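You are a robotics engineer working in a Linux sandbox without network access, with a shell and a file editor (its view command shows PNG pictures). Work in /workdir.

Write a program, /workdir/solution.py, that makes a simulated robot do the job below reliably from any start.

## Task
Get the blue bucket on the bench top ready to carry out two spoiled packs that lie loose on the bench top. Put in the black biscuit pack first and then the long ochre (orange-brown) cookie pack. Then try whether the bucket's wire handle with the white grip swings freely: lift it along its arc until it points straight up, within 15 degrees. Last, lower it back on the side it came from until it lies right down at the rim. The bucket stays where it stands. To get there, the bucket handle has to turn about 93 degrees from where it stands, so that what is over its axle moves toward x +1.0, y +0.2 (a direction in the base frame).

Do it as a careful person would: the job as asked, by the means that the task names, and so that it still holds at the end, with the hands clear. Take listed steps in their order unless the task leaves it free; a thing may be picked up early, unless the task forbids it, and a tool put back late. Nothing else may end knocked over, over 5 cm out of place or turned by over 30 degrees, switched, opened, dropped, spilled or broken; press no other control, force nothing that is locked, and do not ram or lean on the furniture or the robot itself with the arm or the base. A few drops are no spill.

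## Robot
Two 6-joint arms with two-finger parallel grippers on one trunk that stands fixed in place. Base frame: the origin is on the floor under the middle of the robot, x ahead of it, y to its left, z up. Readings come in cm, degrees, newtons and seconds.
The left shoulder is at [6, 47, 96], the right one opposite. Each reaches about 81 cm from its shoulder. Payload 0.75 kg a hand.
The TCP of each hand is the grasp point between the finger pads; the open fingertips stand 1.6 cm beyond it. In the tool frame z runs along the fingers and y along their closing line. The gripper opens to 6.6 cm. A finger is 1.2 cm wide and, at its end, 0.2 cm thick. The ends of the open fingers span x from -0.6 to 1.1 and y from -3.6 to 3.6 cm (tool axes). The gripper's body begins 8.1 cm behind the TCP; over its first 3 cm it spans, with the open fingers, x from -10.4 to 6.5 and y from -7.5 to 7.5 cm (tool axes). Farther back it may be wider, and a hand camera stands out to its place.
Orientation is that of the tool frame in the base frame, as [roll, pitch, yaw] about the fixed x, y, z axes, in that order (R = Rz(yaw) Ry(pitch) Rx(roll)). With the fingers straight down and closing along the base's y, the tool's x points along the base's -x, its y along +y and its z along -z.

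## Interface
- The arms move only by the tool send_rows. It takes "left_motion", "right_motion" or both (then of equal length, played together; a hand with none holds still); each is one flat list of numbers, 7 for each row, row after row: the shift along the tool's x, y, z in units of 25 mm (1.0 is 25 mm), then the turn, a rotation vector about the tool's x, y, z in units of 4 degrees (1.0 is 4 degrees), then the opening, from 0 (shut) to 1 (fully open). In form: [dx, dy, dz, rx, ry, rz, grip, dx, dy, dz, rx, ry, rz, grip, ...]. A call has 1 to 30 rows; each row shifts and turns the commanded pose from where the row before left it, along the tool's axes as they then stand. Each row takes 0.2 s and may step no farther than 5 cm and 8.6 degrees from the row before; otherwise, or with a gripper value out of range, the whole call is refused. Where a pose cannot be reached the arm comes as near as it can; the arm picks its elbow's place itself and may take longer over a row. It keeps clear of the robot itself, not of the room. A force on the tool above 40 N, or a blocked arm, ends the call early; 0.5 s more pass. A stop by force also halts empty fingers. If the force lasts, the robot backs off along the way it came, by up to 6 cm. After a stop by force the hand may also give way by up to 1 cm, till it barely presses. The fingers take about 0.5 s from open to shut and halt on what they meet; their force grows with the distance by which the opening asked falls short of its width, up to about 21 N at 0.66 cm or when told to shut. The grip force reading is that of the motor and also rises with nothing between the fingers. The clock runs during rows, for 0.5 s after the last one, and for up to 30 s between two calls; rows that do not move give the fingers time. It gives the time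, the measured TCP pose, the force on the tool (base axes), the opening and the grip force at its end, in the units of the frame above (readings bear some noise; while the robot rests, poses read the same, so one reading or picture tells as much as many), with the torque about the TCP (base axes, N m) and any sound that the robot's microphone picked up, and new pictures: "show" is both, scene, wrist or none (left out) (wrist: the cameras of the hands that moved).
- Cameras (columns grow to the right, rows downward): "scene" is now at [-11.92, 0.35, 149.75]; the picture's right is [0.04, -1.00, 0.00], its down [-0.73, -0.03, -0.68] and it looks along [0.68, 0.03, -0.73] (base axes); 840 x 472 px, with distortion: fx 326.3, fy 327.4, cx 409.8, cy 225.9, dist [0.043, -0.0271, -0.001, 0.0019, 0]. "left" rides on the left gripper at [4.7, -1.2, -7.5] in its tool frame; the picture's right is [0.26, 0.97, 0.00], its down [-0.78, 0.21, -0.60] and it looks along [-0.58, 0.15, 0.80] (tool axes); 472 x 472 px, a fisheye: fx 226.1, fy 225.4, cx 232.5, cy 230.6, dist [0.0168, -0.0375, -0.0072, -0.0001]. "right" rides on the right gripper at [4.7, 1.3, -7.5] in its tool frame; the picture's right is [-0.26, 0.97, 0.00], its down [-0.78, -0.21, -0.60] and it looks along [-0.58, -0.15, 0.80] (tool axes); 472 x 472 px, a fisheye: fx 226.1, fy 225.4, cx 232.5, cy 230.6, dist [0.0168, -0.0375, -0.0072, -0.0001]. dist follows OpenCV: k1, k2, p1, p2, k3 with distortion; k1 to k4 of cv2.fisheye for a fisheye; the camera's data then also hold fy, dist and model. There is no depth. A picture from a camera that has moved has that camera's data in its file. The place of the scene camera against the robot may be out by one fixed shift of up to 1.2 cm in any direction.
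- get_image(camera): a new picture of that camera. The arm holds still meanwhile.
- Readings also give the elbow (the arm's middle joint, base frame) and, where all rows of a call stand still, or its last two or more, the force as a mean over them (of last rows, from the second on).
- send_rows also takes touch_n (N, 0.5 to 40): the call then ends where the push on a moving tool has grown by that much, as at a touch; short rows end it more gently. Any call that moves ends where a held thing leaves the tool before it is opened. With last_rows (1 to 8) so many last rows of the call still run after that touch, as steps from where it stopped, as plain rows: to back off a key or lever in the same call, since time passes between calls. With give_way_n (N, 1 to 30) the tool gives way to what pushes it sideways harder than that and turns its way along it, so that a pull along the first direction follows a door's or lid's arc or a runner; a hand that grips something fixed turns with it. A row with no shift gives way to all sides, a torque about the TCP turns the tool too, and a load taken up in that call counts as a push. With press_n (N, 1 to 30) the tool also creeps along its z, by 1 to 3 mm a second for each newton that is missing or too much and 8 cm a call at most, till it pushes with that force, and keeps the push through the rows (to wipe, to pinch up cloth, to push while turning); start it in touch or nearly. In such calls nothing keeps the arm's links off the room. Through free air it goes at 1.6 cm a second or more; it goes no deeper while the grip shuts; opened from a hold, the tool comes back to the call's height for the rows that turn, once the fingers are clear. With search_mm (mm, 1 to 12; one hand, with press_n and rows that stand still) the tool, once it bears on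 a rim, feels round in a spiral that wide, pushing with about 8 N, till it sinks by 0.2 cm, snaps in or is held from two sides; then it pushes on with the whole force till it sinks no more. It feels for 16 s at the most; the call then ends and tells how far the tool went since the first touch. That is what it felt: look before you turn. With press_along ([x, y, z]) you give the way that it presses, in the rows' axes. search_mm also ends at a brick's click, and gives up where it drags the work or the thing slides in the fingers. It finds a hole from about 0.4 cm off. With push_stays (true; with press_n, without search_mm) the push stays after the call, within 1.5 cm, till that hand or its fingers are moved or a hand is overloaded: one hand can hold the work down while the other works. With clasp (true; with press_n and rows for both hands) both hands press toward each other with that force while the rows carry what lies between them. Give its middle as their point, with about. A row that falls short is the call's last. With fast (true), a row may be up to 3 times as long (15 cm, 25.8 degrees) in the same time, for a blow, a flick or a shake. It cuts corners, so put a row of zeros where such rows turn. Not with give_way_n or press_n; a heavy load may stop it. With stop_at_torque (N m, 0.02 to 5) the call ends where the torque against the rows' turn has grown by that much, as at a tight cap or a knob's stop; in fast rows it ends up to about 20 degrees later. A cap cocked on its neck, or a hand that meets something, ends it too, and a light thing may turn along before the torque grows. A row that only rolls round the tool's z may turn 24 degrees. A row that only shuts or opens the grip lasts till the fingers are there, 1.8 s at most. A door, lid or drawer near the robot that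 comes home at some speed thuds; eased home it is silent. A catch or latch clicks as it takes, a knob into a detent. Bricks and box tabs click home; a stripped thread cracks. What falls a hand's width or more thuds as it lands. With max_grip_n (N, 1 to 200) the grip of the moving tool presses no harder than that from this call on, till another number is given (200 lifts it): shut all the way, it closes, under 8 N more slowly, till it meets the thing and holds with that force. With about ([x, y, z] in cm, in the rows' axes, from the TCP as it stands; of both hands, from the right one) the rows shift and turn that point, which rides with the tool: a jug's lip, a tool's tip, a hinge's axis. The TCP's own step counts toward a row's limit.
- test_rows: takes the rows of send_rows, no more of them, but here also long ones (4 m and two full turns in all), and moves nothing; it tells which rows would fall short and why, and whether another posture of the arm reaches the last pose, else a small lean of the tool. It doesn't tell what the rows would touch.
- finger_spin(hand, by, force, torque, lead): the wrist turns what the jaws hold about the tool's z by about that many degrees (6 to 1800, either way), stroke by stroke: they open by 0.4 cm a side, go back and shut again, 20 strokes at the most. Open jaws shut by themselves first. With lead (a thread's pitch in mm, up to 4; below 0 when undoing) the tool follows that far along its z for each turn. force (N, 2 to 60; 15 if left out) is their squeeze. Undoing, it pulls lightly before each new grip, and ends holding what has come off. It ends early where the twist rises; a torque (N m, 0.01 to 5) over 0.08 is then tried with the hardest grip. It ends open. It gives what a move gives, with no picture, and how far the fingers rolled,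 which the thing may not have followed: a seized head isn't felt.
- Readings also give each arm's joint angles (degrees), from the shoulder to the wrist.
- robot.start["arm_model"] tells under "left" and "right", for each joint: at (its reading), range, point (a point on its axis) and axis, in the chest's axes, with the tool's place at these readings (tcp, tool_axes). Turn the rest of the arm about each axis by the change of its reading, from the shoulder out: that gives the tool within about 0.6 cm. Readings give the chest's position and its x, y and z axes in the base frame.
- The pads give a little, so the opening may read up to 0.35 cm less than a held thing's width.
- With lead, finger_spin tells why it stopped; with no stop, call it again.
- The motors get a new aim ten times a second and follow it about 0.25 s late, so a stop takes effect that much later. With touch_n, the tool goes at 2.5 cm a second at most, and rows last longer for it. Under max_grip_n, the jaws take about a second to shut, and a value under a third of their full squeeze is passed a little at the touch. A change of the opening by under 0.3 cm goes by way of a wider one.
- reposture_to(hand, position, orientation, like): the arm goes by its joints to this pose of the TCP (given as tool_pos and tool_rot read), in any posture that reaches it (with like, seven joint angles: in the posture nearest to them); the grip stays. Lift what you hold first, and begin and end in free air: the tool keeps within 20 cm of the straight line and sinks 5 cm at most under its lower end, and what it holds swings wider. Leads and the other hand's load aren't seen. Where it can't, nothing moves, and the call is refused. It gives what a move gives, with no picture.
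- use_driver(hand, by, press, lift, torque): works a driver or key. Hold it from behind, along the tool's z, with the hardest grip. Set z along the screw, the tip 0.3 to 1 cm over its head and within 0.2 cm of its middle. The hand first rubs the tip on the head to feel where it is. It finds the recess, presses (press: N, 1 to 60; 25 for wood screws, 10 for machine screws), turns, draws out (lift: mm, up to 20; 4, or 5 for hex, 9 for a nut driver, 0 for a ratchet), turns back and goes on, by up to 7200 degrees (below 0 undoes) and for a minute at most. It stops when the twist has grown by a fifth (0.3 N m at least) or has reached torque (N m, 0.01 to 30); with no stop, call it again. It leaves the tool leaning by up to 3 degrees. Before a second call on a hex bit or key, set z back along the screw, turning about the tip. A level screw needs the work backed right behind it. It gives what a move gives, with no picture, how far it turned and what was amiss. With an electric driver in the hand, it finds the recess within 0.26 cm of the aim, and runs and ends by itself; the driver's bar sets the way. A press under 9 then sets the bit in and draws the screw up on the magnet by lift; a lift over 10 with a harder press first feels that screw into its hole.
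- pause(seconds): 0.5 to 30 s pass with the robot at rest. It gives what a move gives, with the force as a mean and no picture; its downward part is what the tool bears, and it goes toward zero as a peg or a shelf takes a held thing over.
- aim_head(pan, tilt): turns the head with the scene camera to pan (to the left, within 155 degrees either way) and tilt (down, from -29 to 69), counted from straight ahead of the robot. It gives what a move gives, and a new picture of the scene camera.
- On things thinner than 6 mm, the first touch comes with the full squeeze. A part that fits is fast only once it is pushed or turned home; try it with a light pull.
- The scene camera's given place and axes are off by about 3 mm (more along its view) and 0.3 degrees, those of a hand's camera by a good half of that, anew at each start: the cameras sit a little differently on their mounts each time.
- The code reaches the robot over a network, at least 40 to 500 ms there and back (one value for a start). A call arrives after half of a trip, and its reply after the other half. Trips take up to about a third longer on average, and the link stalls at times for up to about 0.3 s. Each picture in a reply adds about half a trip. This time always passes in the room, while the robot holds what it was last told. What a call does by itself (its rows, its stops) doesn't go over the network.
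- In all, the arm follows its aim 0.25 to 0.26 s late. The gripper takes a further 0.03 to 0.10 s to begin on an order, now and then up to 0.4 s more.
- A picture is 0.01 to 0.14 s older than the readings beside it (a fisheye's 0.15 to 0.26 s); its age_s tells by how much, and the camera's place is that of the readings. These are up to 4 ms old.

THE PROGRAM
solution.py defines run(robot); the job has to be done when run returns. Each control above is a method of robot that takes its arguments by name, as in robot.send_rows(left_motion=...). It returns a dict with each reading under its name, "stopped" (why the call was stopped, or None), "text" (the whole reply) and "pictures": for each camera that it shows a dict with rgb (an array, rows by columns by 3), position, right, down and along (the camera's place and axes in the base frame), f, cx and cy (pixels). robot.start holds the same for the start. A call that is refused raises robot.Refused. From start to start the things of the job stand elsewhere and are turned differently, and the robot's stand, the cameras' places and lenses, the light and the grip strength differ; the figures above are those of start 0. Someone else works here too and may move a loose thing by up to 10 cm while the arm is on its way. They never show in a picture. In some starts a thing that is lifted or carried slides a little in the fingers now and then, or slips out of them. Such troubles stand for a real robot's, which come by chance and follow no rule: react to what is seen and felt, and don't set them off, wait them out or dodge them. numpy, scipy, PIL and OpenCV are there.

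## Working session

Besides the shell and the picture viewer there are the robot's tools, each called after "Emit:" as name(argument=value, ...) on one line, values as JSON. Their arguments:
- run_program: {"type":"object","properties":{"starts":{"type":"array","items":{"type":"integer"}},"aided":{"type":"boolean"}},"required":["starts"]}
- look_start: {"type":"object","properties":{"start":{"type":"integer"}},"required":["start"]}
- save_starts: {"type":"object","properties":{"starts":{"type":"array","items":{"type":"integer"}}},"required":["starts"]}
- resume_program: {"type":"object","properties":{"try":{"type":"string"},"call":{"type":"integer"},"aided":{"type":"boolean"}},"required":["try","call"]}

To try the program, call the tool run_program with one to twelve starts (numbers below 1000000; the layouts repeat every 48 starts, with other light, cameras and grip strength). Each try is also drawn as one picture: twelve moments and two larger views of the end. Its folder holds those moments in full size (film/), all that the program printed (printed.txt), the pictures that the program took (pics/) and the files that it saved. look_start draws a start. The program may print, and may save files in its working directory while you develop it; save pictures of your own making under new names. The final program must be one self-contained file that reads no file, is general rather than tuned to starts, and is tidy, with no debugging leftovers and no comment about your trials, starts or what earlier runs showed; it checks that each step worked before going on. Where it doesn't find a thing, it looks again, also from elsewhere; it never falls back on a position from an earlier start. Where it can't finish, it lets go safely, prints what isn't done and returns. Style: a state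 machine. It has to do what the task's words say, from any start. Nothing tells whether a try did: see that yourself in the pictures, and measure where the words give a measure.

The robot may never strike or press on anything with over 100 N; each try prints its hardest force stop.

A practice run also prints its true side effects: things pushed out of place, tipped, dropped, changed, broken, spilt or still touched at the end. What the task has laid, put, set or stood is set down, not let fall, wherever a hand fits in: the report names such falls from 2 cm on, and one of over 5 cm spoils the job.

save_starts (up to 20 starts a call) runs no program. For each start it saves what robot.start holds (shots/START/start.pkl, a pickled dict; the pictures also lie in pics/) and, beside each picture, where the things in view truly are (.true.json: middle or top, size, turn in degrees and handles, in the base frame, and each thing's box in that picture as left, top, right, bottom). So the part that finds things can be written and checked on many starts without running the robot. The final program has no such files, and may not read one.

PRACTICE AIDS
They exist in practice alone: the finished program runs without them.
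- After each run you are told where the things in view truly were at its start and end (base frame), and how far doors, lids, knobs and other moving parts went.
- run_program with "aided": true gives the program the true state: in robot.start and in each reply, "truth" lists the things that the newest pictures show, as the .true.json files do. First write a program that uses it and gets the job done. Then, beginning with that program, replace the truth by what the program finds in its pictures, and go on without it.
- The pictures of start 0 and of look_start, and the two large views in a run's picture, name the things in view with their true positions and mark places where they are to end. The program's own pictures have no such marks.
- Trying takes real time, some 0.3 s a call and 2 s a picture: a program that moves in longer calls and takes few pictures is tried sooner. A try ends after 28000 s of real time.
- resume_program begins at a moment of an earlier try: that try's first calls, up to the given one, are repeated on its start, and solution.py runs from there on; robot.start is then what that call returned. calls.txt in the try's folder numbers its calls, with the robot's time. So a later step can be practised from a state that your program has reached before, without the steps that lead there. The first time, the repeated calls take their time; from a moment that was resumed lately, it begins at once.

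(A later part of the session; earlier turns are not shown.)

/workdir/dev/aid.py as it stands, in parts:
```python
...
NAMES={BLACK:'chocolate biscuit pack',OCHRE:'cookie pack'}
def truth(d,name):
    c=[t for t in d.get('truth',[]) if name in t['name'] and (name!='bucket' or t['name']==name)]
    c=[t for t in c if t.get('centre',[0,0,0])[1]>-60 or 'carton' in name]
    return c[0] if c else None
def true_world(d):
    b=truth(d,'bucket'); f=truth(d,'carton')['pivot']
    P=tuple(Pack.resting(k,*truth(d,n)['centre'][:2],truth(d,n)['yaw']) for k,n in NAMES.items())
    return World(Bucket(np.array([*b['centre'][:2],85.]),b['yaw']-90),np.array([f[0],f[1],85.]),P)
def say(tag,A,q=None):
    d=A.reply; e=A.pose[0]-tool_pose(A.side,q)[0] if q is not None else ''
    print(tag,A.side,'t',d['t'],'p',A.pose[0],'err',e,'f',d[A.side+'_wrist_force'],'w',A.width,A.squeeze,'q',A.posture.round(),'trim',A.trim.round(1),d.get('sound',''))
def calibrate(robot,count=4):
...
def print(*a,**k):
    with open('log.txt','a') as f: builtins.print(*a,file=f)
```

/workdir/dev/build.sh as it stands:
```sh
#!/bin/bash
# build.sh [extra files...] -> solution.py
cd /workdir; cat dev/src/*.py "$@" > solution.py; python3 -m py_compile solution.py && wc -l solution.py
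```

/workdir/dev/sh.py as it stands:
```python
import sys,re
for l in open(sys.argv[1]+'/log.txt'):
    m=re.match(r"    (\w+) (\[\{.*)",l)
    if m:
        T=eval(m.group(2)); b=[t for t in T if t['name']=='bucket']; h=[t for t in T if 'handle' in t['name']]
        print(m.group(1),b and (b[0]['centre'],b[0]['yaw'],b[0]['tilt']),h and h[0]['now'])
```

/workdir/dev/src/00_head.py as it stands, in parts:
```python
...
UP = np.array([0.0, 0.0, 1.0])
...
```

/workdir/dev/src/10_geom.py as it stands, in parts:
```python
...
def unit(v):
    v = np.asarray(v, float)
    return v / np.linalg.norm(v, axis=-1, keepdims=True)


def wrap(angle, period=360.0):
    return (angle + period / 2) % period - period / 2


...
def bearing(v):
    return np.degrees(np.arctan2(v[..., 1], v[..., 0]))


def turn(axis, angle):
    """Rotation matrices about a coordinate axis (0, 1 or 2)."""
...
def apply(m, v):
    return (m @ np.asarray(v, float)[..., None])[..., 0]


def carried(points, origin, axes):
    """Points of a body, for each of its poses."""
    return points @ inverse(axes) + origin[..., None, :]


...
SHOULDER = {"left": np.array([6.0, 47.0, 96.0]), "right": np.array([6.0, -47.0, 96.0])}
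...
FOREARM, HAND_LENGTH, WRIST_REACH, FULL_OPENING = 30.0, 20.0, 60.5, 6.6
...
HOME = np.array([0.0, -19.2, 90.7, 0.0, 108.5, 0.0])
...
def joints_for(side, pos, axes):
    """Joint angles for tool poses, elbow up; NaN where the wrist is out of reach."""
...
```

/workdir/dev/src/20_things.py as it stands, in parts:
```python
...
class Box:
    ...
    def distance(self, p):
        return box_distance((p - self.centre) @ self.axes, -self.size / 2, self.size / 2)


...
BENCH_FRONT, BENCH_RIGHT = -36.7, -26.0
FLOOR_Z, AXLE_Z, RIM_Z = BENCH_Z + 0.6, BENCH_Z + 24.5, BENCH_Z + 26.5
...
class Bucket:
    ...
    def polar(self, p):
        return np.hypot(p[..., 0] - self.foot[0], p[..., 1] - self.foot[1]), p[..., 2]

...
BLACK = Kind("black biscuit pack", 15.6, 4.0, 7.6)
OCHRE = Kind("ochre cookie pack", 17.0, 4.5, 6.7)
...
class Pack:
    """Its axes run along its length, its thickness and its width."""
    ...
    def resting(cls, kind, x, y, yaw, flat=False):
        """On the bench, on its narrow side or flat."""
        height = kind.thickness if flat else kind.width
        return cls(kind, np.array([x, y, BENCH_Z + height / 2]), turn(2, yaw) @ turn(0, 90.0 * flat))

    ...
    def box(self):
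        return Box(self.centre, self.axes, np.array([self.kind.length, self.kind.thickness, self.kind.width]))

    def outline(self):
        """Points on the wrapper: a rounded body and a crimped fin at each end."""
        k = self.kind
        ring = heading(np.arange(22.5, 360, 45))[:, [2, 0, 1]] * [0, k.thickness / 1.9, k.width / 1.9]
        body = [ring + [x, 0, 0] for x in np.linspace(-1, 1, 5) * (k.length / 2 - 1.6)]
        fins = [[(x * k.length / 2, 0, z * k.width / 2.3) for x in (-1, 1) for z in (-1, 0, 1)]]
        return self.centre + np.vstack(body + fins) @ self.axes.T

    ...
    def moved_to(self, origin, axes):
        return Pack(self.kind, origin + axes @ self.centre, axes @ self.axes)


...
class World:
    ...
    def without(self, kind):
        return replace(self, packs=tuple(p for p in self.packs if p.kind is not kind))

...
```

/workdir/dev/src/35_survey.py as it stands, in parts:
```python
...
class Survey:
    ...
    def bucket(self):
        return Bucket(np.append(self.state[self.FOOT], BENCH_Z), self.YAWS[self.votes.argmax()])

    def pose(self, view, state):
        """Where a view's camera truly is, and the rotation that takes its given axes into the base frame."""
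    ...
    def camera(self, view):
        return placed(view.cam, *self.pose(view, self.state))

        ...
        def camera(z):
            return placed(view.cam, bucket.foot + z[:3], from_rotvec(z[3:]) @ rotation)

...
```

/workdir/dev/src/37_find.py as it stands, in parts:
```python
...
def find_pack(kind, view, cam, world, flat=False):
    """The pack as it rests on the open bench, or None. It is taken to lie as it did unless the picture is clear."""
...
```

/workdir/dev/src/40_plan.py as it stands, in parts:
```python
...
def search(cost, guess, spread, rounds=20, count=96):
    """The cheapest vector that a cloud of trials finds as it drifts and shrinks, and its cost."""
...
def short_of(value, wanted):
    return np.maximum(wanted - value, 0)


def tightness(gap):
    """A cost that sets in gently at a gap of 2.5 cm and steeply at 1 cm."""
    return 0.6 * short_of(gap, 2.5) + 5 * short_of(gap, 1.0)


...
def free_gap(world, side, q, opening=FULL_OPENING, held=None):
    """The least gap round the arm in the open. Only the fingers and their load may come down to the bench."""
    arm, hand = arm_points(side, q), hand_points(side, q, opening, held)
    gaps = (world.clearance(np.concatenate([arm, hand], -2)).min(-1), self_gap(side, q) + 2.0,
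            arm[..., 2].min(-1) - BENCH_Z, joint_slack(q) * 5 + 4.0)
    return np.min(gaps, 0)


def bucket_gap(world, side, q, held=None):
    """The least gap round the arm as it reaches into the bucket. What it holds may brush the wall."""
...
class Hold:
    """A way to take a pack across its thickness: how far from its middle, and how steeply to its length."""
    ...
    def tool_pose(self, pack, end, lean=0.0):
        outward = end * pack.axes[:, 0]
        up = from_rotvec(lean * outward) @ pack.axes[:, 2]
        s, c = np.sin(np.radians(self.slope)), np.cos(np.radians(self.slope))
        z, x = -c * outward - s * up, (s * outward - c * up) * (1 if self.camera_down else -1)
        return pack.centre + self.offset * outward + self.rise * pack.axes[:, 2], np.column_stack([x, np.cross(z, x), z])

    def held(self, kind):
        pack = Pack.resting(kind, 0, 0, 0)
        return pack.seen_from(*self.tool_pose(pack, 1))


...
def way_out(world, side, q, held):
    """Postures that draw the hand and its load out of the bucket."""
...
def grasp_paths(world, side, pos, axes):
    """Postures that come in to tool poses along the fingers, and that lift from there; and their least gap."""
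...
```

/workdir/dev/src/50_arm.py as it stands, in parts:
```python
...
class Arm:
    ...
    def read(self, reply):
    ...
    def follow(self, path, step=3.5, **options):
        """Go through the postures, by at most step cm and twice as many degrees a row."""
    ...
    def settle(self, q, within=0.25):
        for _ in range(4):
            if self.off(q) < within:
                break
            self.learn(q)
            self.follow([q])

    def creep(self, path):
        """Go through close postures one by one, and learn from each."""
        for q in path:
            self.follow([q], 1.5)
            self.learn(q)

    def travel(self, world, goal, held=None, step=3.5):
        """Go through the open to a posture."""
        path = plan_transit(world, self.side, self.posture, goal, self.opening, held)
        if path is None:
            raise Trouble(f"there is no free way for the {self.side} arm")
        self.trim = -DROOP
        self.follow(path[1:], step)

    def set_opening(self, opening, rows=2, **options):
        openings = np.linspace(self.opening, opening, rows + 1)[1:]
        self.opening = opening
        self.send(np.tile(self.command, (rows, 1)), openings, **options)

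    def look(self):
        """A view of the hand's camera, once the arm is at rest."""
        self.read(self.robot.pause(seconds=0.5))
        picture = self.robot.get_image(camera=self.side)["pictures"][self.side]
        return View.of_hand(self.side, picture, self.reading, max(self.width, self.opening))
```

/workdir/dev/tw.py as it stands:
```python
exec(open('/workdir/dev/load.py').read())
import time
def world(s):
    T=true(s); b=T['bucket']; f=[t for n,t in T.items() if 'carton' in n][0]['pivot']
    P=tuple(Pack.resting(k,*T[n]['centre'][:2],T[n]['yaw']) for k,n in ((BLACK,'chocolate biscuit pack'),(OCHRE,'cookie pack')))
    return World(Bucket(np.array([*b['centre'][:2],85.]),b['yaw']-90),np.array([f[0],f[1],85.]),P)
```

```bash
cd /workdir; for s in 0 1 14; do echo == $s; python3 dev/sh.py runs/017_start$s; grep -v "^    " runs/017_start$s/log.txt | sed -e 's/ q \[.*//' | cut -c1-170; done; ls runs/017_start0/pics | tr '\n' ' '
```

```text
== 0
b0 ([44.5, 7.9, 98.2], -81.0, 0) 91.9
b20 ([45.2, 8.0, 98.2], -80.0, 0) 93.0
b45 ([45.3, 8.0, 98.2], -80.0, 0) 93.0
u2 ([45.3, 8.0, 98.2], -80.0, 0) 93.0
u4 ([45.3, 8.0, 98.2], -80.0, 0) 93.0
u7 ([45.3, 8.0, 98.2], -80.0, 0) 93.0
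top ([45.3, 8.0, 98.2], -80.0, 0) 93.0
d3 ([45.3, 8.0, 98.2], -80.0, 0) 93.0
d6 ([45.3, 8.0, 98.2], -80.0, 0) 93.0
d8 ([45.3, 8.0, 98.2], -80.0, 0) 93.0
d11 ([45.3, 8.0, 98.2], -80.0, 0) 93.0
out ([45.3, 8.0, 98.2], -80.0, 0) 93.0
home ([45.3, 8.0, 98.2], -80.0, 0) 93.0
true Bucket(foot=array([44.2,  7.9, 85. ]), yaw=-171.0)
scene True Bucket(foot=array([43.1 ,  8.56, 85.  ]), yaw=np.float64(189.0))
left [True, True, True, True] [-1.69  0.44 -0.21  3.72 -1.6   2.33  0.05  0.07] [ 0.22 -0.13 -0.26 -0.02 -0.06  0.01] Bucket(foot=array([44.3 ,  7.92, 85.  ]), yaw=np.flo
right [True, True, True, True] [-1.5  -0.05  0.27  2.58  1.    0.96 -0.02  0.06] [-0.22  0.02  0.15  0.04 -0.03  0.  ] Bucket(foot=array([44.  ,  7.63, 85.  ]), yaw=np.fl
Swing(side='left', catch=Catch(radius=1.0, opening=3.4), flip=1, shape=array([  0.  , -39.14,  -1.03,   8.8 ])) [0.7, 1.1, 2.5, 2.6]
pre left t 75.7 p [ 22.11   7.07 108.52] err [0.   0.04 0.03] f [-0.8, -1.7, 5.8] w 6.6 0.0
close view True Bucket(foot=array([43.97,  7.65, 85.  ]), yaw=np.float64(189.0))
entry left t 84.1 p [ 27.61   5.82 108.65] err [ 0.08 -0.06 -0.02] f [1.7, -0.1, -8.2] w 3.41 0.0
pinch 0.00 left t 86.8 p [ 27.56   5.77 108.98] err [ 0.02 -0.11  0.31] f [0.9, -0.9, -1.9] w 1.8 9.5
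entry left t 94.3 p [ 27.82   6.   108.54] err [ 0.09  0.09 -0.14] f [1.7, -2.1, -6.6] w 3.44 0.0
pinch 0.20 left t 97.6 p [ 27.82   6.06 108.8 ] err [0.09 0.16 0.12] f [0.7, 1.9, -9.1] w 0.0 3.7
entry left t 102.3 p [ 28.01   5.94 108.57] err [ 0.03 -0.   -0.11] f [-2.0, 4.3, 3.6] w 3.41 0.1
pinch 0.45 left t 105.3 p [ 27.96   5.88 108.43] err [-0.02 -0.06 -0.25] f [-1.3, 2.4, 4.0] w 0.09 0.1
up left t 107.9 p [ 27.95   5.92 109.12] err [-0.01 -0.02 -0.84] f [-1.2, -1.2, -9.8] w 0.09 0.2
up left t 109.1 p [ 28.04   5.91 110.72] err [ 0.03 -0.04 -0.11] f [0.1, -0.2, -9.9] w 0.09 0.1
up left t 110.3 p [ 27.97   5.9  111.67] err [-0.14 -0.06 -0.03] f [-2.9, -0.3, -9.7] w 0.09 0.1
up left t 111.6 p [ 28.2    5.9  112.59] err [-0.06 -0.09  0.02] f [-2.2, -1.3, -8.4] w 0.09 0.1
up left t 112.8 p [ 28.34   6.1  113.41] err [-0.11  0.08 -0.04] f [-1.6, -1.4, -8.3] w 0.09 0.1
up left t 114.7 p [ 29.3    6.12 116.15] err [-0.04 -0.04  0.1 ] f [-0.7, -2.0, -7.7] w 0.09 0.1
up left t 116.6 p [ 30.5    6.27 118.64] err [-0.16 -0.1   0.17] f [0.3, -1.1, -9.0] w 0.09 0.0
up left t 118.6 p [ 32.32   6.81 120.91] err [-0.06  0.17  0.29] f [-5.5, 11.0, -10.5] w 0.09 0.0
up left t 120.5 p [ 34.3    6.96 122.56] err [-0.13 -0.01  0.11] f [-9.3, 11.3, -11.7] w 0.09 0.0
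up left t 122.1 p [ 36.81   7.36 123.95] err [0.05 0.03 0.07] f [-10.8, 11.5, -14.6] w 0.09 0.1
up left t 123.9 p [ 39.37   7.77 124.98] err [0.08 0.04 0.08] f [-14.3, 12.3, -18.2] w 0.09 0.1
up left t 126.1 p [ 42.03   8.15 125.67] err [ 0.07 -0.01  0.22] f [-16.1, 11.7, -18.4] w 0.09 0.1
down left t 129.8 p [ 39.48   7.75 124.47] err [ 0.18  0.02 -0.43] f [17.4, -14.9, 17.3] w 0.09 0.2
down left t 131.4 p [ 36.79   7.25 123.81] err [ 0.03 -0.08 -0.08] f [13.0, -13.4, 13.6] w 0.09 0.0
down left t 133.0 p [ 34.32   6.97 122.49] err [-0.11  0.    0.04] f [10.5, -13.9, 11.4] w 0.09 0.0
down left t 134.8 p [ 32.34   6.75 120.46] err [-0.03  0.11 -0.17] f [7.5, -14.6, 9.1] w 0.09 0.0
down left t 136.9 p [ 30.7    6.38 118.52] err [0.04 0.01 0.05] f [5.0, -14.3, 6.9] w 0.09 0.1
down left t 138.9 p [ 29.46   6.44 116.27] err [0.12 0.28 0.22] f [4.4, -12.6, 4.2] w 0.09 0.0
down left t 140.8 p [ 28.4    5.96 113.39] err [-0.04 -0.05 -0.06] f [2.0, -1.6, 5.6] w 0.09 0.1
down left t 142.2 p [ 28.3    6.01 112.62] err [0.05 0.02 0.05] f [2.3, -1.4, 6.3] w 0.09 0.1
down left t 143.4 p [ 28.05   6.01 111.79] err [-0.06  0.04  0.1 ] f [1.4, -2.2, 6.8] w 0.09 0.0
down left t 144.7 p [ 28.04   5.86 110.77] err [ 0.02 -0.09 -0.05] f [1.5, -1.1, 6.5] w 0.09 0.1
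down left t 145.8 p [ 27.94   6.03 109.93] err [-0.03  0.09 -0.03] f [3.2, -1.5, 6.2] w 0.09 0.1
down left t 147.0 p [ 27.94   5.91 108.76] err [-0.04 -0.04  0.08] f [2.1, -2.2, 6.1] w 0.09 0.0
== 1
b0 ([48.2, -3.0, 98.2], 175.0, 0) 93.0
b20 ([48.2, -3.0, 98.3], 175.0, 0) 93.0
b45 ([48.3, -3.1, 98.3], 175.0, 0) 91.8
u2 ([48.2, -3.0, 98.2], 175.0, 0) 80.4
u4 ([48.2, -3.0, 98.2], 175.0, 0) 71.8
u7 ([48.1, -2.8, 98.2], 174.0, 0) 41.5
top ([48.3, -3.0, 98.2], 175.0, 0) 5.6
d3 ([48.2, -3.0, 98.2], 175.0, 0) 44.5
d6 ([48.2, -3.0, 98.2], 176.0, 0) 72.2
d8 ([48.1, -2.8, 98.2], 175.0, 0) 78.3
d11 ([48.2, -3.1, 98.2], 175.0, 0) 93.0
out ([48.2, -3.0, 98.2], 175.0, 0) 93.0
home ([48.2, -3.0, 98.2], 175.0, 0) 93.0
true Bucket(foot=array([48.2, -3. , 85. ]), yaw=85.0)
scene True Bucket(foot=array([48.98, -3.34, 85.  ]), yaw=np.float64(86.0))
left [True, True, True, True] [-0.79  0.31 -0.23  3.78  0.13 -0.27  0.1  -0.03] [ 0.17 -0.08  0.17  0.03 -0.    0.  ] Bucket(foot=array([48.55, -2.46, 85.  ]), yaw=np.flo
right [True, True, True, True] [ 0.15  0.11 -0.13  0.11 -0.19 -2.11 -0.19  0.21] [-0.02 -0.04 -0.17 -0.05 -0.07 -0.01] Bucket(foot=array([48.12, -2.85, 85.  ]), yaw=np.fl
Swing(side='left', catch=Catch(radius=0.2, opening=1.7), flip=1, shape=array([35.99, 35.91, -2.43,  4.77])) [2.4, 2.9, 3.2, 5.6]
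pre left t 73.3 p [ 34.42  13.9  109.  ] err [-0.06 -0.14  0.03] f [0.6, -0.5, 6.2] w 6.59 0.0
close view True Bucket(foot=array([48.12, -2.85, 85.  ]), yaw=np.float64(85.0))
entry left t 79.7 p [ 38.72  10.49 108.84] err [-0.05  0.01 -0.08] f [-8.6, 11.6, -0.6] w 1.72 0.0
pinch 0.00 left t 82.1 p [ 38.84  10.38 108.88] err [ 0.06 -0.11 -0.04] f [-3.4, 8.2, -0.4] w 0.0 0.0
entry left t 87.6 p [ 38.95  10.29 108.89] err [ 0.08 -0.01 -0.03] f [-0.3, 3.1, 4.4] w 1.72 0.0
pinch 0.20 left t 90.6 p [ 38.92  10.21 108.89] err [ 0.04 -0.1  -0.02] f [0.2, -2.1, 1.8] w 0.35 11.3
entry left t 94.7 p [ 38.96  10.09 109.01] err [-0.05 -0.01  0.09] f [-6.7, 12.4, 0.3] w 1.68 0.0
pinch 0.45 left t 97.6 p [ 39.03  10.06 109.12] err [ 0.03 -0.04  0.21] f [-6.1, 7.9, 0.6] w 0.35 11.6
up left t 100.4 p [ 39.13  10.01 109.52] err [ 0.13 -0.09 -0.44] f [-1.5, -0.6, -10.6] w 0.35 10.7
up left t 101.6 p [ 39.05   9.99 110.59] err [ 0.05 -0.06 -0.17] f [-1.4, -0.3, -11.1] w 0.35 12.0
up left t 102.9 p [ 38.96   9.88 111.47] err [-0.03 -0.05 -0.11] f [0.5, -1.5, -10.8] w 0.35 11.0
up left t 104.4 p [ 38.9    9.77 112.35] err [-0.07  0.   -0.04] f [0.6, -1.6, -10.9] w 0.35 10.9
up left t 105.8 p [ 38.88   9.54 113.27] err [-0.07  0.01  0.06] f [1.7, -1.1, -9.9] w 0.35 11.2
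up left t 108.1 p [ 38.83   8.8  115.15] err [-0.06  0.03  0.12] f [-4.0, 10.3, -6.1] w 0.35 10.9
up left t 109.9 p [ 38.73   7.94 117.01] err [-0.07  0.21  0.29] f [-3.3, 12.7, -5.2] w 0.35 11.4
up left t 111.6 p [ 38.69   6.48 118.5 ] err [0.   0.05 0.29] f [-5.6, 16.7, -6.9] w 0.35 11.2
up left t 113.5 p [ 38.51   4.92 119.6 ] err [-0.04  0.02  0.14] f [-5.0, 16.9, -6.9] w 0.35 11.3
up left t 115.1 p [ 38.33   3.05 120.51] err [-0.07 -0.14  0.05] f [-4.9, 18.2, -8.3] w 0.35 11.2
up left t 116.7 p [ 38.23   1.37 121.1 ] err [-0.01  0.03 -0.05] f [-5.5, 19.9, -8.4] w 0.35 10.9
up left t 118.2 p [ 38.1   -0.7  121.49] err [ 0.03 -0.1  -0.04] f [-7.3, 23.1, -12.3] w 0.35 10.7
down left t 121.5 p [ 38.3    1.1  121.16] err [ 0.06 -0.24  0.01] f [5.0, -20.0, 10.1] w 0.35 11.3
down left t 123.1 p [ 38.44   3.19 120.4 ] err [ 0.04 -0.   -0.06] f [5.6, -18.2, 8.8] w 0.35 11.1
down left t 124.6 p [ 38.57   4.97 119.32] err [ 0.02  0.07 -0.15] f [4.9, -16.5, 7.2] w 0.35 11.6
down left t 126.2 p [ 38.68   6.42 118.11] err [-0.   -0.01 -0.1 ] f [6.2, -17.0, 4.8] w 0.35 11.3
down left t 128.1 p [ 38.8    7.72 116.56] err [-0.   -0.01 -0.16] f [6.0, -17.3, 2.8] w 0.35 11.1
down left t 129.9 p [ 38.85   8.69 114.98] err [-0.04 -0.08 -0.05] f [5.6, -16.2, 1.0] w 0.35 11.5
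down left t 131.9 p [ 38.9   9.5 113.2] err [-0.06 -0.03 -0.  ] f [5.9, -17.0, -0.8] w 0.35 10.9
down left t 133.3 p [ 38.91   9.9  112.76] err [-0.07  0.14  0.37] f [2.5, -4.2, 5.4] w 0.35 10.5
down left t 134.7 p [ 38.95  10.12 111.91] err [-0.04  0.18  0.33] f [-0.5, -1.1, 7.0] w 0.35 11.0
down left t 136.1 p [ 39.09  10.05 110.85] err [0.09 0.01 0.09] f [1.4, -1.8, 7.4] w 0.35 11.4
down left t 137.5 p [ 39.03  10.18 109.95] err [0.02 0.07 0.  ] f [0.6, -0.9, 6.0] w 0.35 10.9
down left t 138.9 p [ 39.13  10.14 108.86] err [ 0.12  0.04 -0.05] f [-0.8, -0.9, 5.8] w 0.35 10.8
== 14
b0 ([37.8, -1.5, 98.2], 84.0, 0) 93.0
b20 ([37.8, -1.5, 98.2], 84.0, 0) 93.0
b45 ([37.8, -1.5, 98.2], 84.0, 0) 93.0
u2 ([37.8, -1.5, 98.2], 84.0, 0) 79.6
u4 ([37.8, -1.4, 98.2], 85.0, 0) 70.8
u7 ([37.8, -1.3, 98.2], 85.0, 0) 43.6
top ([37.8, -1.3, 98.2], 85.0, 0) 9.2
d3 ([37.9, -1.3, 98.2], 83.0, 0) 43.2
d6 ([38.1, -1.1, 98.2], 82.0, 0) 69.5
d8 ([38.2, -1.0, 98.2], 82.0, 0) 75.6
true Bucket(foot=array([37.8, -1.5, 85. ]), yaw=-6.0)
scene True Bucket(foot=array([38.28, -1.38, 85.  ]), yaw=np.float64(341.0))
left [True, True, True, True] [-0.88 -0.18 -0.09  1.03 -2.26 -2.86  0.05  0.12] [-0.02  0.1  -0.07 -0.08 -0.   -0.01] Bucket(foot=array([38.  , -1.56, 85.  ]), yaw=np.flo
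right [True, True, True, True] [ 0.76  0.65 -0.51 -1.58 -1.47 -2.47  0.03 -0.01] [-0.09 -0.17  0.15  0.01 -0.04 -0.01] Bucket(foot=array([38.16, -1.51, 85.  ]), yaw=np.fl
Swing(side='left', catch=Catch(radius=0.2, opening=1.7), flip=-1, shape=array([44.56, 34.13, -1.61, -0.5 ])) [2.1, 3.2, 5.6, 7.1]
pre left t 79.7 p [ 54.14  13.44 109.15] err [-0.07 -0.02  0.17] f [30.6, -8.0, 0.4] w 6.61 0.1
close view False Bucket(foot=array([38.16, -1.51, 85.  ]), yaw=np.float64(352.0))
entry left t 91.9 p [ 51.     8.97 109.05] err [-0.02  0.06  0.08] f [-16.3, 4.8, -2.9] w 1.69 0.1
pinch 0.00 left t 94.6 p [ 51.02   9.   109.07] err [0.   0.09 0.1 ] f [-1.6, 0.0, -0.1] w 0.0 15.3
entry left t 103.6 p [ 50.81   8.74 109.21] err [-0.04 -0.05  0.24] f [-2.9, -0.5, 1.9] w 1.69 0.0
pinch 0.20 left t 106.8 p [ 50.83   8.75 109.17] err [-0.02 -0.04  0.2 ] f [-7.4, 1.7, -0.1] w 0.36 11.4
entry left t 113.7 p [ 50.65   8.6  108.87] err [-0.01 -0.03 -0.1 ] f [10.4, -1.9, -3.8] w 1.73 0.1
pinch 0.45 left t 116.9 p [ 50.61   8.61 109.15] err [-0.05 -0.02  0.18] f [9.6, -2.0, 0.4] w 0.38 11.4
up left t 120.2 p [ 50.61   8.6  109.67] err [-0.05 -0.03 -0.3 ] f [1.4, -0.4, -8.2] w 0.38 10.9
up left t 121.6 p [ 50.64   8.58 110.59] err [ 0.05 -0.07 -0.22] f [-1.8, 0.9, -8.5] w 0.38 11.4
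up left t 122.9 p [ 50.45   8.63 111.77] err [-0.01 -0.03  0.12] f [9.8, -2.1, -4.9] w 0.38 11.4
up left t 124.5 p [ 50.31   8.67 112.41] err [ 0.05 -0.02 -0.08] f [-3.4, 2.2, -8.3] w 0.38 10.9
up left t 125.8 p [ 49.97   8.78 113.45] err [-0.01  0.05  0.11] f [9.0, -1.9, -4.1] w 0.38 11.1
up left t 127.7 p [ 49.19   8.85 115.21] err [-0.07  0.02  0.3 ] f [29.9, -10.4, 5.0] w 0.38 11.3
up left t 129.2 p [ 48.25   9.05 116.55] err [-0.05  0.09  0.2 ] f [29.1, -10.7, 6.3] w 0.38 11.9
up left t 130.7 p [ 47.     9.28 117.84] err [-0.12  0.15  0.21] f [25.6, -8.6, 7.4] w 0.38 11.8
up left t 132.6 p [ 45.82   9.4  118.8 ] err [0.07 0.08 0.11] f [23.1, -6.7, 7.2] w 0.4 11.4
up left t 134.3 p [ 44.16   9.57 119.78] err [-0.08  0.04  0.26] f [22.8, -8.3, 8.1] w 0.4 11.5
up left t 135.8 p [ 42.23   9.78 120.46] err [-0.38  0.02  0.36] f [19.5, -6.9, 9.6] w 0.38 11.8
up left t 137.3 p [ 40.71   9.94 120.79] err [-0.2  -0.07  0.37] f [17.1, -7.0, 9.8] w 0.38 12.2
down left t 143.6 p [ 42.68   9.81 119.75] err [ 0.07  0.04 -0.36] f [-17.6, 5.3, -4.8] w 0.43 11.1
down left t 145.2 p [ 44.46   9.49 119.02] err [ 0.22 -0.05 -0.5 ] f [-20.1, 8.5, -6.7] w 0.45 11.5
down left t 146.7 p [ 45.75   9.33 118.36] err [ 0.    0.01 -0.33] f [-22.7, 7.0, -7.9] w 0.41 10.0
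down left t 148.4 p [ 46.99   9.11 117.45] err [-0.12 -0.03 -0.17] f [-16.1, 3.9, -3.0] w 0.38 9.3
down left t 150.4 p [ 48.43   8.83 116.2 ] err [ 0.14 -0.14 -0.15] f [-26.3, 8.7, -8.8] w 0.38 8.8
down left t 151.9 p [ 49.42   8.85 114.88] err [ 0.16  0.02 -0.03] f [-27.6, 8.0, -7.9] w 0.38 9.4
down left t 153.6 p [ 49.96   8.87 113.48] err [-0.02  0.14  0.15] f [-2.9, 0.2, 2.3] w 0.38 9.7
down left t 155.2 p [ 50.37   8.78 112.52] err [0.11 0.09 0.03] f [-27.5, 8.7, -6.0] w 0.38 9.0
down left t 156.6 p [ 50.52   8.76 112.32] err [0.07 0.1  0.67] f [-5.0, 1.5, 3.4] w 0.4 9.3
down left t 158.2 p [ 50.54   8.8  112.08] err [-0.05  0.16  1.27] f [-6.6, 2.5, 8.7] w 0.43 10.6
000_left.json 000_left.png 000_right.json 000_right.png 000_scene.json 000_scene.png 001_scene.json 001_scene.png 005_left.json 005_left.png 009_left.json 009_left.png 013_left.json 013_left.png 017_left.json 017_left.png 023_right.json 023_right.png 027_right.json 027_right.png 031_right.json 031_right.png 035_right.json 035_right.png 041_left.json 041_left.png 053_left.json 053_left.png 054_scene.json 054_scene.png 066_left.json 066_left.png 067_scene.json 067_scene.png 075_left.json 075_left.png 076_scene.json 076_scene.png 080_scene.json 080_scene.png 083_scene.json 083_scene.png 087_scene.json 087_scene.png 094_left.json 094_left.png 095_scene.json 095_scene.png 101_scene.json 101_scene.png 105_scene.json 105_scene.png 108_scene.json 108_scene.png 112_scene.json 112_scene.png 115_scene.json 115_scene.png 117_scene.json 117_scene.png 
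```

```bash
cd /workdir
cat > dev/t22.py <<'EOF'
exec(open('/workdir/dev/tw.py').read())
for s in range(36):
    W=world(s); D={k:np.linalg.norm((W.bucket.foot-SHOULDER[k])[:2]) for k in SHOULDER}
    print(s,'bucket',W.bucket.foot[:2],'yaw %4.0f'%wrap(W.bucket.yaw),'DL %.0f DR %.0f'%(D['left'],D['right']),'carton',W.carton[:2].round(),'edge %.0f'%(W.carton[0]+BENCH_FRONT),*[(p.centre[:2].round().tolist(),int(wrap(p.yaw,180))) for p in W.packs])
EOF
python3 dev/t22.py
```

```text
0 bucket [44.2  7.9] yaw -171 DL 55 DR 67 carton [ 69. -37.] edge 32 ([40.0, -22.0], -30) ([48.0, 34.0], -48)
1 bucket [48.2 -3. ] yaw   85 DL 65 DR 61 carton [ 59. -42.] edge 22 ([41.0, -28.0], 78) ([42.0, 25.0], -83)
2 bucket [40.  -0.8] yaw   76 DL 59 DR 57 carton [ 64. -47.] edge 27 ([31.0, -42.0], 62) ([39.0, 35.0], 24)
3 bucket [47.  -4.2] yaw  175 DL 66 DR 59 carton [ 59. -42.] edge 22 ([28.0, -27.0], -12) ([40.0, 38.0], 33)
4 bucket [56.  -5.8] yaw   91 DL 73 DR 65 carton [ 59. -42.] edge 22 ([50.0, -29.0], -50) ([37.0, 22.0], 88)
5 bucket [39.5  6.1] yaw -179 DL 53 DR 63 carton [ 64. -42.] edge 27 ([36.0, -25.0], -40) ([46.0, 26.0], -7)
6 bucket [48.5  0.9] yaw   69 DL 63 DR 64 carton [ 64. -37.] edge 27 ([36.0, -34.0], -12) ([37.0, 43.0], -11)
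7 bucket [49.4 -2.4] yaw   72 DL 66 DR 62 carton [ 59. -42.] edge 22 ([34.0, -30.0], 3) ([33.0, 27.0], 35)
8 bucket [55.2  4.6] yaw   99 DL 65 DR 71 carton [ 64. -32.] edge 27 ([34.0, -22.0], 51) ([34.0, 26.0], -84)
9 bucket [51.9 -5.7] yaw   77 DL 70 DR 62 carton [ 59. -42.] edge 22 ([37.0, -34.0], 74) ([33.0, 28.0], 74)
10 bucket [39.6 -5.2] yaw  107 DL 62 DR 54 carton [ 64. -47.] edge 27 ([56.0, -33.0], 66) ([44.0, 29.0], 27)
11 bucket [42.2 -3.2] yaw   89 DL 62 DR 57 carton [ 64. -57.] edge 27 ([45.0, -33.0], 9) ([42.0, 26.0], 75)
12 bucket [42.4 -4.2] yaw   22 DL 63 DR 56 carton [ 59. -42.] edge 22 ([40.0, -35.0], 20) ([42.0, 31.0], 42)
13 bucket [ 54.6 -10. ] yaw  -17 DL 75 DR 61 carton [ 64. -47.] edge 27 ([32.0, -19.0], -81) ([47.0, 22.0], -24)
14 bucket [37.8 -1.5] yaw   -6 DL 58 DR 56 carton [ 59. -37.] edge 22 ([41.0, -27.0], -59) ([40.0, 35.0], -48)
15 bucket [53.9  6.2] yaw   24 DL 63 DR 72 carton [ 59. -32.] edge 22 ([43.0, -28.0], -59) ([44.0, 40.0], 77)
16 bucket [49.8  1.7] yaw -104 DL 63 DR 65 carton [ 59. -37.] edge 22 ([45.0, -28.0], -45) ([31.0, 32.0], -45)
17 bucket [41.4 -0.9] yaw   95 DL 60 DR 58 carton [ 64. -47.] edge 27 ([33.0, -40.0], 39) ([46.0, 25.0], 53)
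18 bucket [53.7  9.8] yaw  -92 DL 60 DR 74 carton [ 59. -32.] edge 22 ([48.0, -13.0], -50) ([41.0, 33.0], 25)
19 bucket [48.6  1.6] yaw   87 DL 62 DR 65 carton [ 64. -37.] edge 27 ([48.0, -20.0], 12) ([35.0, 30.0], 78)
20 bucket [47.4 -2. ] yaw  178 DL 64 DR 61 carton [ 59. -42.] edge 22 ([26.0, -34.0], -84) ([44.0, 26.0], -57)
21 bucket [ 54.1 -15. ] yaw  -27 DL 78 DR 58 carton [ 59. -52.] edge 22 ([29.0, -45.0], -42) ([41.0, 21.0], -42)
22 bucket [56.2  6.7] yaw  111 DL 64 DR 74 carton [ 64. -32.] edge 27 ([39.0, -20.0], -49) ([49.0, 47.0], -2)
23 bucket [39.6  7.7] yaw  -81 DL 52 DR 64 carton [ 64. -37.] edge 27 ([44.0, -17.0], -12) ([47.0, 43.0], -49)
24 bucket [47.5 -1. ] yaw   26 DL 63 DR 62 carton [ 64. -37.] edge 27 ([48.0, -30.0], 81) ([50.0, 39.0], -72)
25 bucket [48.  -5.3] yaw -180 DL 67 DR 59 carton [ 64. -47.] edge 27 ([49.0, -30.0], -51) ([39.0, 29.0], -58)
26 bucket [52.   2.9] yaw  -76 DL 64 DR 68 carton [ 69. -37.] edge 32 ([54.0, -22.0], -3) ([49.0, 41.0], 0)
27 bucket [35.2  3.1] yaw  -88 DL 53 DR 58 carton [ 59. -32.] edge 22 ([31.0, -18.0], 12) ([36.0, 50.0], 47)
28 bucket [34.8  8.7] yaw   80 DL 48 DR 63 carton [ 59. -37.] edge 22 ([45.0, -25.0], -35) ([35.0, 42.0], 62)
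29 bucket [49.5  1.7] yaw   22 DL 63 DR 65 carton [ 59. -37.] edge 22 ([40.0, -24.0], -10) ([37.0, 33.0], -4)
30 bucket [45.5  9. ] yaw    6 DL 55 DR 69 carton [ 59. -32.] edge 22 ([34.0, -20.0], -44) ([47.0, 38.0], 88)
31 bucket [51.1  8.6] yaw   10 DL 59 DR 72 carton [ 59. -32.] edge 22 ([30.0, -29.0], 87) ([33.0, 48.0], -76)
32 bucket [36.7  6.5] yaw   25 DL 51 DR 62 carton [ 59. -32.] edge 22 ([34.0, -24.0], 57) ([40.0, 36.0], 52)
33 bucket [42.1 -5.9] yaw  177 DL 64 DR 55 carton [ 64. -42.] edge 27 ([42.0, -39.0], 63) ([38.0, 28.0], 61)
34 bucket [ 51.9 -11.1] yaw   -3 DL 74 DR 58 carton [ 59. -42.] edge 22 ([32.0, -36.0], -76) ([37.0, 23.0], -56)
35 bucket [51.  -4.7] yaw   78 DL 69 DR 62 carton [ 59. -42.] edge 22 ([37.0, -37.0], -38) ([30.0, 38.0], -10)
```

```bash
cd /workdir; cat > dev/e10.py <<'EOF'
import pickle
def peer_posture(world, side):
    floor = world.bucket.foot + 2 * UP
    def cost(q):
        pos, axes = tool_pose(side, q)
        eye = pos + apply(axes, (4.7, 0, -7.5))
        aim = (unit(floor - eye) * apply(axes, (-0.72, 0, 0.69))).sum(-1)
        return (0.3 * np.linalg.norm(eye - floor - 36 * UP, axis=-1) + 0.3 * world.bucket.polar(eye)[0] + 10 * (1 - aim) + 2 * tightness(free_gap(world, side, q) - 1.5))
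    guess = np.array([bearing(floor - SHOULDER[side]), 20, 50, 0, 70, 0])
    return min((search(cost, guess + [0,0,0,0,0,t], (5, 12, 15, 15, 20, 30), rounds=14, count=60) for t in (0,140)), key=lambda f: f[1])
def deepest2(world, side, held, under=None):
    def cost(q):
        pos, axes = tool_pose(side, q)
        load = carried(held.outline(), pos, axes)
        sunk = short_of(load[..., 2].min(-1), FLOOR_Z - 0.3)
        price = (pos + axes @ held.centre)[..., 2] - FLOOR_Z + 5 * sunk + tightness(bucket_gap(world, side, q, held))
        if under is not None:
            parallel = np.abs(np.cos(np.radians(bearing(axes @ held.axes[:, 0]) - under.yaw)))
            price = price + 5 * short_of(under.box.distance(load).min(-1), -0.6) + 15 * short_of(0.5, parallel)
        return price
    toward = unit((world.bucket.foot - SHOULDER[side]) * [1, 1, 0])
    reach = min(np.linalg.norm((world.bucket.foot - SHOULDER[side])[:2]) - 6, 54)
    axes = turn(2, bearing(toward)) @ turn(1, 160.0)
    guess = joints_for(side, SHOULDER[side] + reach * toward + 24 * UP + HAND_LENGTH * axes[:, 2], axes)
    found = [search(cost, np.append(guess[:5], twist), (2, 4, 6, 8, 8, 25), rounds=30) for twist in (0, -110, 110)]
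    return min(found, key=lambda f: f[1])
HOLDS={BLACK:(Hold(3.5,75,2.2,False),Hold(3.5,75,2.2),Hold(4,60,2.2),Hold(0,90,2.2)),OCHRE:(Hold(3,70,1.2,False),Hold(3,70,1.2),Hold(0,90,1.2))}
def run(robot):
    T=true_world(robot.start); print('true',T.bucket,[(p.centre,p.yaw) for p in T.packs])
    S,arms,W=calibrate(robot); under=None; VIEWS=[]
    for side,pack in zip(('right','left'),W.packs):
        A=arms[side]; kind=pack.kind; W0=W; W=W.without(kind); name=NAMES[kind]
        def tell(tag,held=None,pic=True):
            e=robot.get_image(camera=side); t=truth(e,name); say(tag,A)
            if t: print('      centre',t['centre'],'top',t.get('top_z'),'in tool',(np.array(t['centre'])-A.pose[0])@A.pose[1], 'planned',held.centre if held else '')
            return t
        def grip(o,**k):
            try: A.set_opening(o,**k)
            except Trouble as t: print('TROUBLE',t)
        opts=[]
        for hold in HOLDS[kind]:
            gaps=[float(grasp_paths(W,side,*hold.tool_pose(pack,end))[2]) for end in (1,-1)]
            if max(gaps)>1:
                q,c=deepest2(W,side,hold.held(kind),under); opts.append((c,hold,(1,-1)[np.argmax(gaps)],q)); print(hold,gaps,c,hold.held(kind).moved_to(*tool_pose(side,q)).centre[2]-FLOOR_Z)
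        c,hold,end,q=min(opts,key=lambda o:o[0]); held=hold.held(kind)
        for k in range(2):
            ap,lift,gap=grasp_paths(W,side,*hold.tool_pose(pack,end))
            A.travel(replace(W,packs=W.packs+(pack,)),ap[0]); A.settle(ap[0]); v=A.look(); VIEWS.append(v); p=find_pack(kind,v,S.camera(v),W); print('seen',pack.centre,pack.yaw,'->',p and (p.centre,p.yaw))
            if p:
                if np.cos(np.radians(p.yaw-pack.yaw))<0: end=-end
                pack=p
        ap,lift,gap=grasp_paths(W,side,*hold.tool_pose(pack,end))
        A.creep(ap); A.settle(ap[-1]); tell('at',held)
        grip(0,max_grip_n=200 if kind is BLACK else 9); A.read(robot.pause(seconds=0.5)); tell('shut',held)
        A.follow(lift,1.0); tell('lift',held)
        out=way_out(W,side,q,held)
        A.travel(W,out[-1],held,2.5); tell('over',held)
        A.follow(out[::-1][:-2],1.5); A.settle(out[2]); A.creep(out[1::-1]); A.settle(q); tell('down',held)
        w=A.width; A.opening=w
        grip(kind.thickness+0.6,rows=20); tell('loose')
        grip(FULL_OPENING,rows=4); tell('open')
        A.follow(out,2)
        pq,pc=peer_posture(W,side); print('peer',pq,pc); A.travel(W,pq); VIEWS.append(A.look()); t=tell('peer'); print(t)
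        if kind is BLACK:
            C=np.array(t['corners']); u=np.linalg.svd(C-C.mean(0))[2][0]
            under=Pack.resting(BLACK,*t['centre'][:2],bearing(u),t['centre'][2]<88.6); under=replace(under,centre=under.centre+0.6*UP); print(under)
        A.travel(W,HOME)
    pickle.dump(([v.__dict__ for v in VIEWS],S.state,S.cov,S.votes),open('views.pkl','wb'))
EOF
dev/build.sh dev/aid.py dev/e10.py
```

```text
1250 solution.py
```

Emit:
run_program(starts=[6,29], aided=true)

```text
start 6: the program crashed; ended at 113 s after 53 calls; force stops 1, the hardest at 40 N; side effects: darkchoc is still touched; picture: runs/018_start6/film.png
truly, at the start (base frame, cm): chocolate biscuit pack middle [36.1, -33.8, 88.7], turned 168.0 degrees; bucket middle [48.5, 0.9, 98.2], turned 159.0 degrees; cookie pack middle [36.6, 43.0, 88.3], turned 169.0 degrees; bucket handle middle [53.3, 13.3, 108.8], turned to 93.0 degrees (shut 93.0, open -93.0); stock carton left flap middle [58.8, -37.0, 108.6], turned to 52.3 degrees (shut -90.0, open 60.0)
truly, at the end (base frame, cm): chocolate biscuit pack middle [49.8, 0.6, 97.2]; bucket middle [48.5, 0.9, 98.2], turned 159.0 degrees; cookie pack middle [36.6, 43.0, 88.3], turned 169.0 degrees; bucket handle middle [53.3, 13.3, 108.8], turned to 93.0 degrees (shut 93.0, open -93.0); checked cloth middle [63.5, 29.4, 86.9], its own corners [[60.6, 28.6, 85.1], [66.9, 22.8, 85.3], [57.6, 27.1, 85.2], [61.0, 42.9, 85.5]], 17% lying open; stock carton left flap middle [58.8, -37.0, 108.6], turned to 52.3 degrees (shut -90.0, open 60.0); stock carton back flap middle [82.0, -20.9, 110.1], turned to 38.2 degrees (shut -90.0, open 60.0); clear key middle [69.0, 49.5, 93.3], slid to -0.0 (shut 0.0, open 0.3)
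truly, parts that move: bucket handle turns from 93 (shut) to -93 (open) degrees: 93 at the start, 93 to 93 on the way, 93 at the end; stock carton left flap turns from -90 (shut) to 60 (open) degrees: 52.3 at the start, 52.3 to 52.3 on the way, 52.3 at the end; clear key slides from 0 (shut) to 3 (open) mm: -0 at the start, -0 to -0 on the way, -0 at the end; print key slides from 0 (shut) to 3 (open) mm: -0 at the start, -0 to -0 on the way, -0 at the end; stock carton back flap turns from -90 (shut) to 60 (open) degrees: 38.2 at the start, 38.2 to 38.2 on the way, 38.2 at the end
Traceback (most recent call last):
  File "solution.py", line 1240, in run
    A.follow(out[::-1][:-2],1.5); A.settle(out[2]); A.creep(out[1::-1]); A.settle(q); tell('down',held)
                                  ~~~~~~~~^^^^^^^^
  File "solution.py", line 1127, in settle
    self.follow([q])
    ~~~~~~~~~~~^^^^^
  File "solution.py", line 1110, in follow
    self.send(batch, np.full(len(batch), self.opening), **options)
    ~~~~~~~~~^^^^^^^^^^^^^^^^^^^^^^^^^^^^^^^^^^^^^^^^^^^^^^^^^^^^^
  File "solution.py", line 1091, in send
    raise Trouble(f"the {self.side} arm was stopped: {reply['stopped']}")
<run_path>.Trouble: the right arm was stopped: stopped in row 2 (right hand): the force on the tool passed its limit at 40 N (the readings are from after the stop); the commanded pose is now the measured one

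start 29: the program crashed; ended at 112 s after 52 calls; force stops 1, the hardest at 40 N; side effects: darkchoc is still touched; picture: runs/018_start29/film.png
truly, at the start (base frame, cm): chocolate biscuit pack middle [39.5, -24.1, 88.7], turned -10.0 degrees; bucket middle [49.5, 1.7, 98.2], turned 112.0 degrees; cookie pack middle [36.6, 33.3, 88.3], turned 176.0 degrees; bucket handle middle [61.8, 6.7, 108.8], turned to 93.0 degrees (shut 93.0, open -93.0); stock carton left flap middle [53.8, -37.0, 108.6], turned to 52.3 degrees (shut -90.0, open 60.0); clear key middle [64.0, 49.5, 93.3], slid to -0.0 (shut 0.0, open 0.3); print key middle [64.0, 54.5, 93.3], slid to -0.0 (shut 0.0, open 0.3); checked cloth middle [58.5, 29.4, 86.9], its own corners [[55.6, 28.6, 85.1], [61.9, 22.8, 85.3], [52.6, 27.1, 85.2], [56.0, 42.9, 85.5]], 17% lying open
truly, at the end (base frame, cm): chocolate biscuit pack middle [49.9, 2.5, 97.5]; bucket middle [49.5, 1.7, 98.2], turned 112.0 degrees; cookie pack middle [36.6, 33.3, 88.3], turned 176.0 degrees; bucket handle middle [61.8, 6.7, 108.8], turned to 93.0 degrees (shut 93.0, open -93.0); checked cloth middle [58.5, 29.4, 86.9], its own corners [[55.6, 28.6, 85.1], [61.9, 22.8, 85.3], [52.6, 27.1, 85.2], [56.0, 42.9, 85.5]], 17% lying open; stock carton back flap middle [77.0, -20.9, 110.1], turned to 38.2 degrees (shut -90.0, open 60.0); stock carton left flap middle [53.8, -37.0, 108.6], turned to 52.3 degrees (shut -90.0, open 60.0); clear key middle [64.0, 49.5, 93.3], slid to -0.0 (shut 0.0, open 0.3); print key middle [64.0, 54.5, 93.3], slid to -0.0 (shut 0.0, open 0.3)
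truly, parts that move: bucket handle turns from 93 (shut) to -93 (open) degrees: 93 at the start, 93 to 93 on the way, 93 at the end; stock carton left flap turns from -90 (shut) to 60 (open) degrees: 52.3 at the start, 52.3 to 52.3 on the way, 52.3 at the end; clear key slides from 0 (shut) to 3 (open) mm: -0 at the start, -0 to -0 on the way, -0 at the end; print key slides from 0 (shut) to 3 (open) mm: -0 at the start, -0 to -0 on the way, -0 at the end; station power switch turns from -12 (shut) to 12 (open) degrees: 12 at the start, 12 to 12 on the way, 12 at the end; stock carton back flap turns from -90 (shut) to 60 (open) degrees: 38.2 at the start, 38.2 to 38.2 on the way, 38.2 at the end; stock carton front flap turns from -90 (shut) to 60 (open) degrees: 55.4 at the start, 55.4 to 55.4 on the way, 55.4 at the end
Traceback (most recent call last):
  File "solution.py", line 1240, in run
    A.follow(out[::-1][:-2],1.5); A.settle(out[2]); A.creep(out[1::-1]); A.settle(q); tell('down',held)
                                  ~~~~~~~~^^^^^^^^
  File "solution.py", line 1127, in settle
    self.follow([q])
    ~~~~~~~~~~~^^^^^
  File "solution.py", line 1110, in follow
    self.send(batch, np.full(len(batch), self.opening), **options)
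    ~~~~~~~~~^^^^^^^^^^^^^^^^^^^^^^^^^^^^^^^^^^^^^^^^^^^^^^^^^^^^^
  File "solution.py", line 1091, in send
    raise Trouble(f"the {self.side} arm was stopped: {reply['stopped']}")
<run_path>.Trouble: the right arm was stopped: stopped in row 2 (right hand): the force on the tool passed its limit at 40 N (the readings are from after the stop); the commanded pose is now the measured one
```

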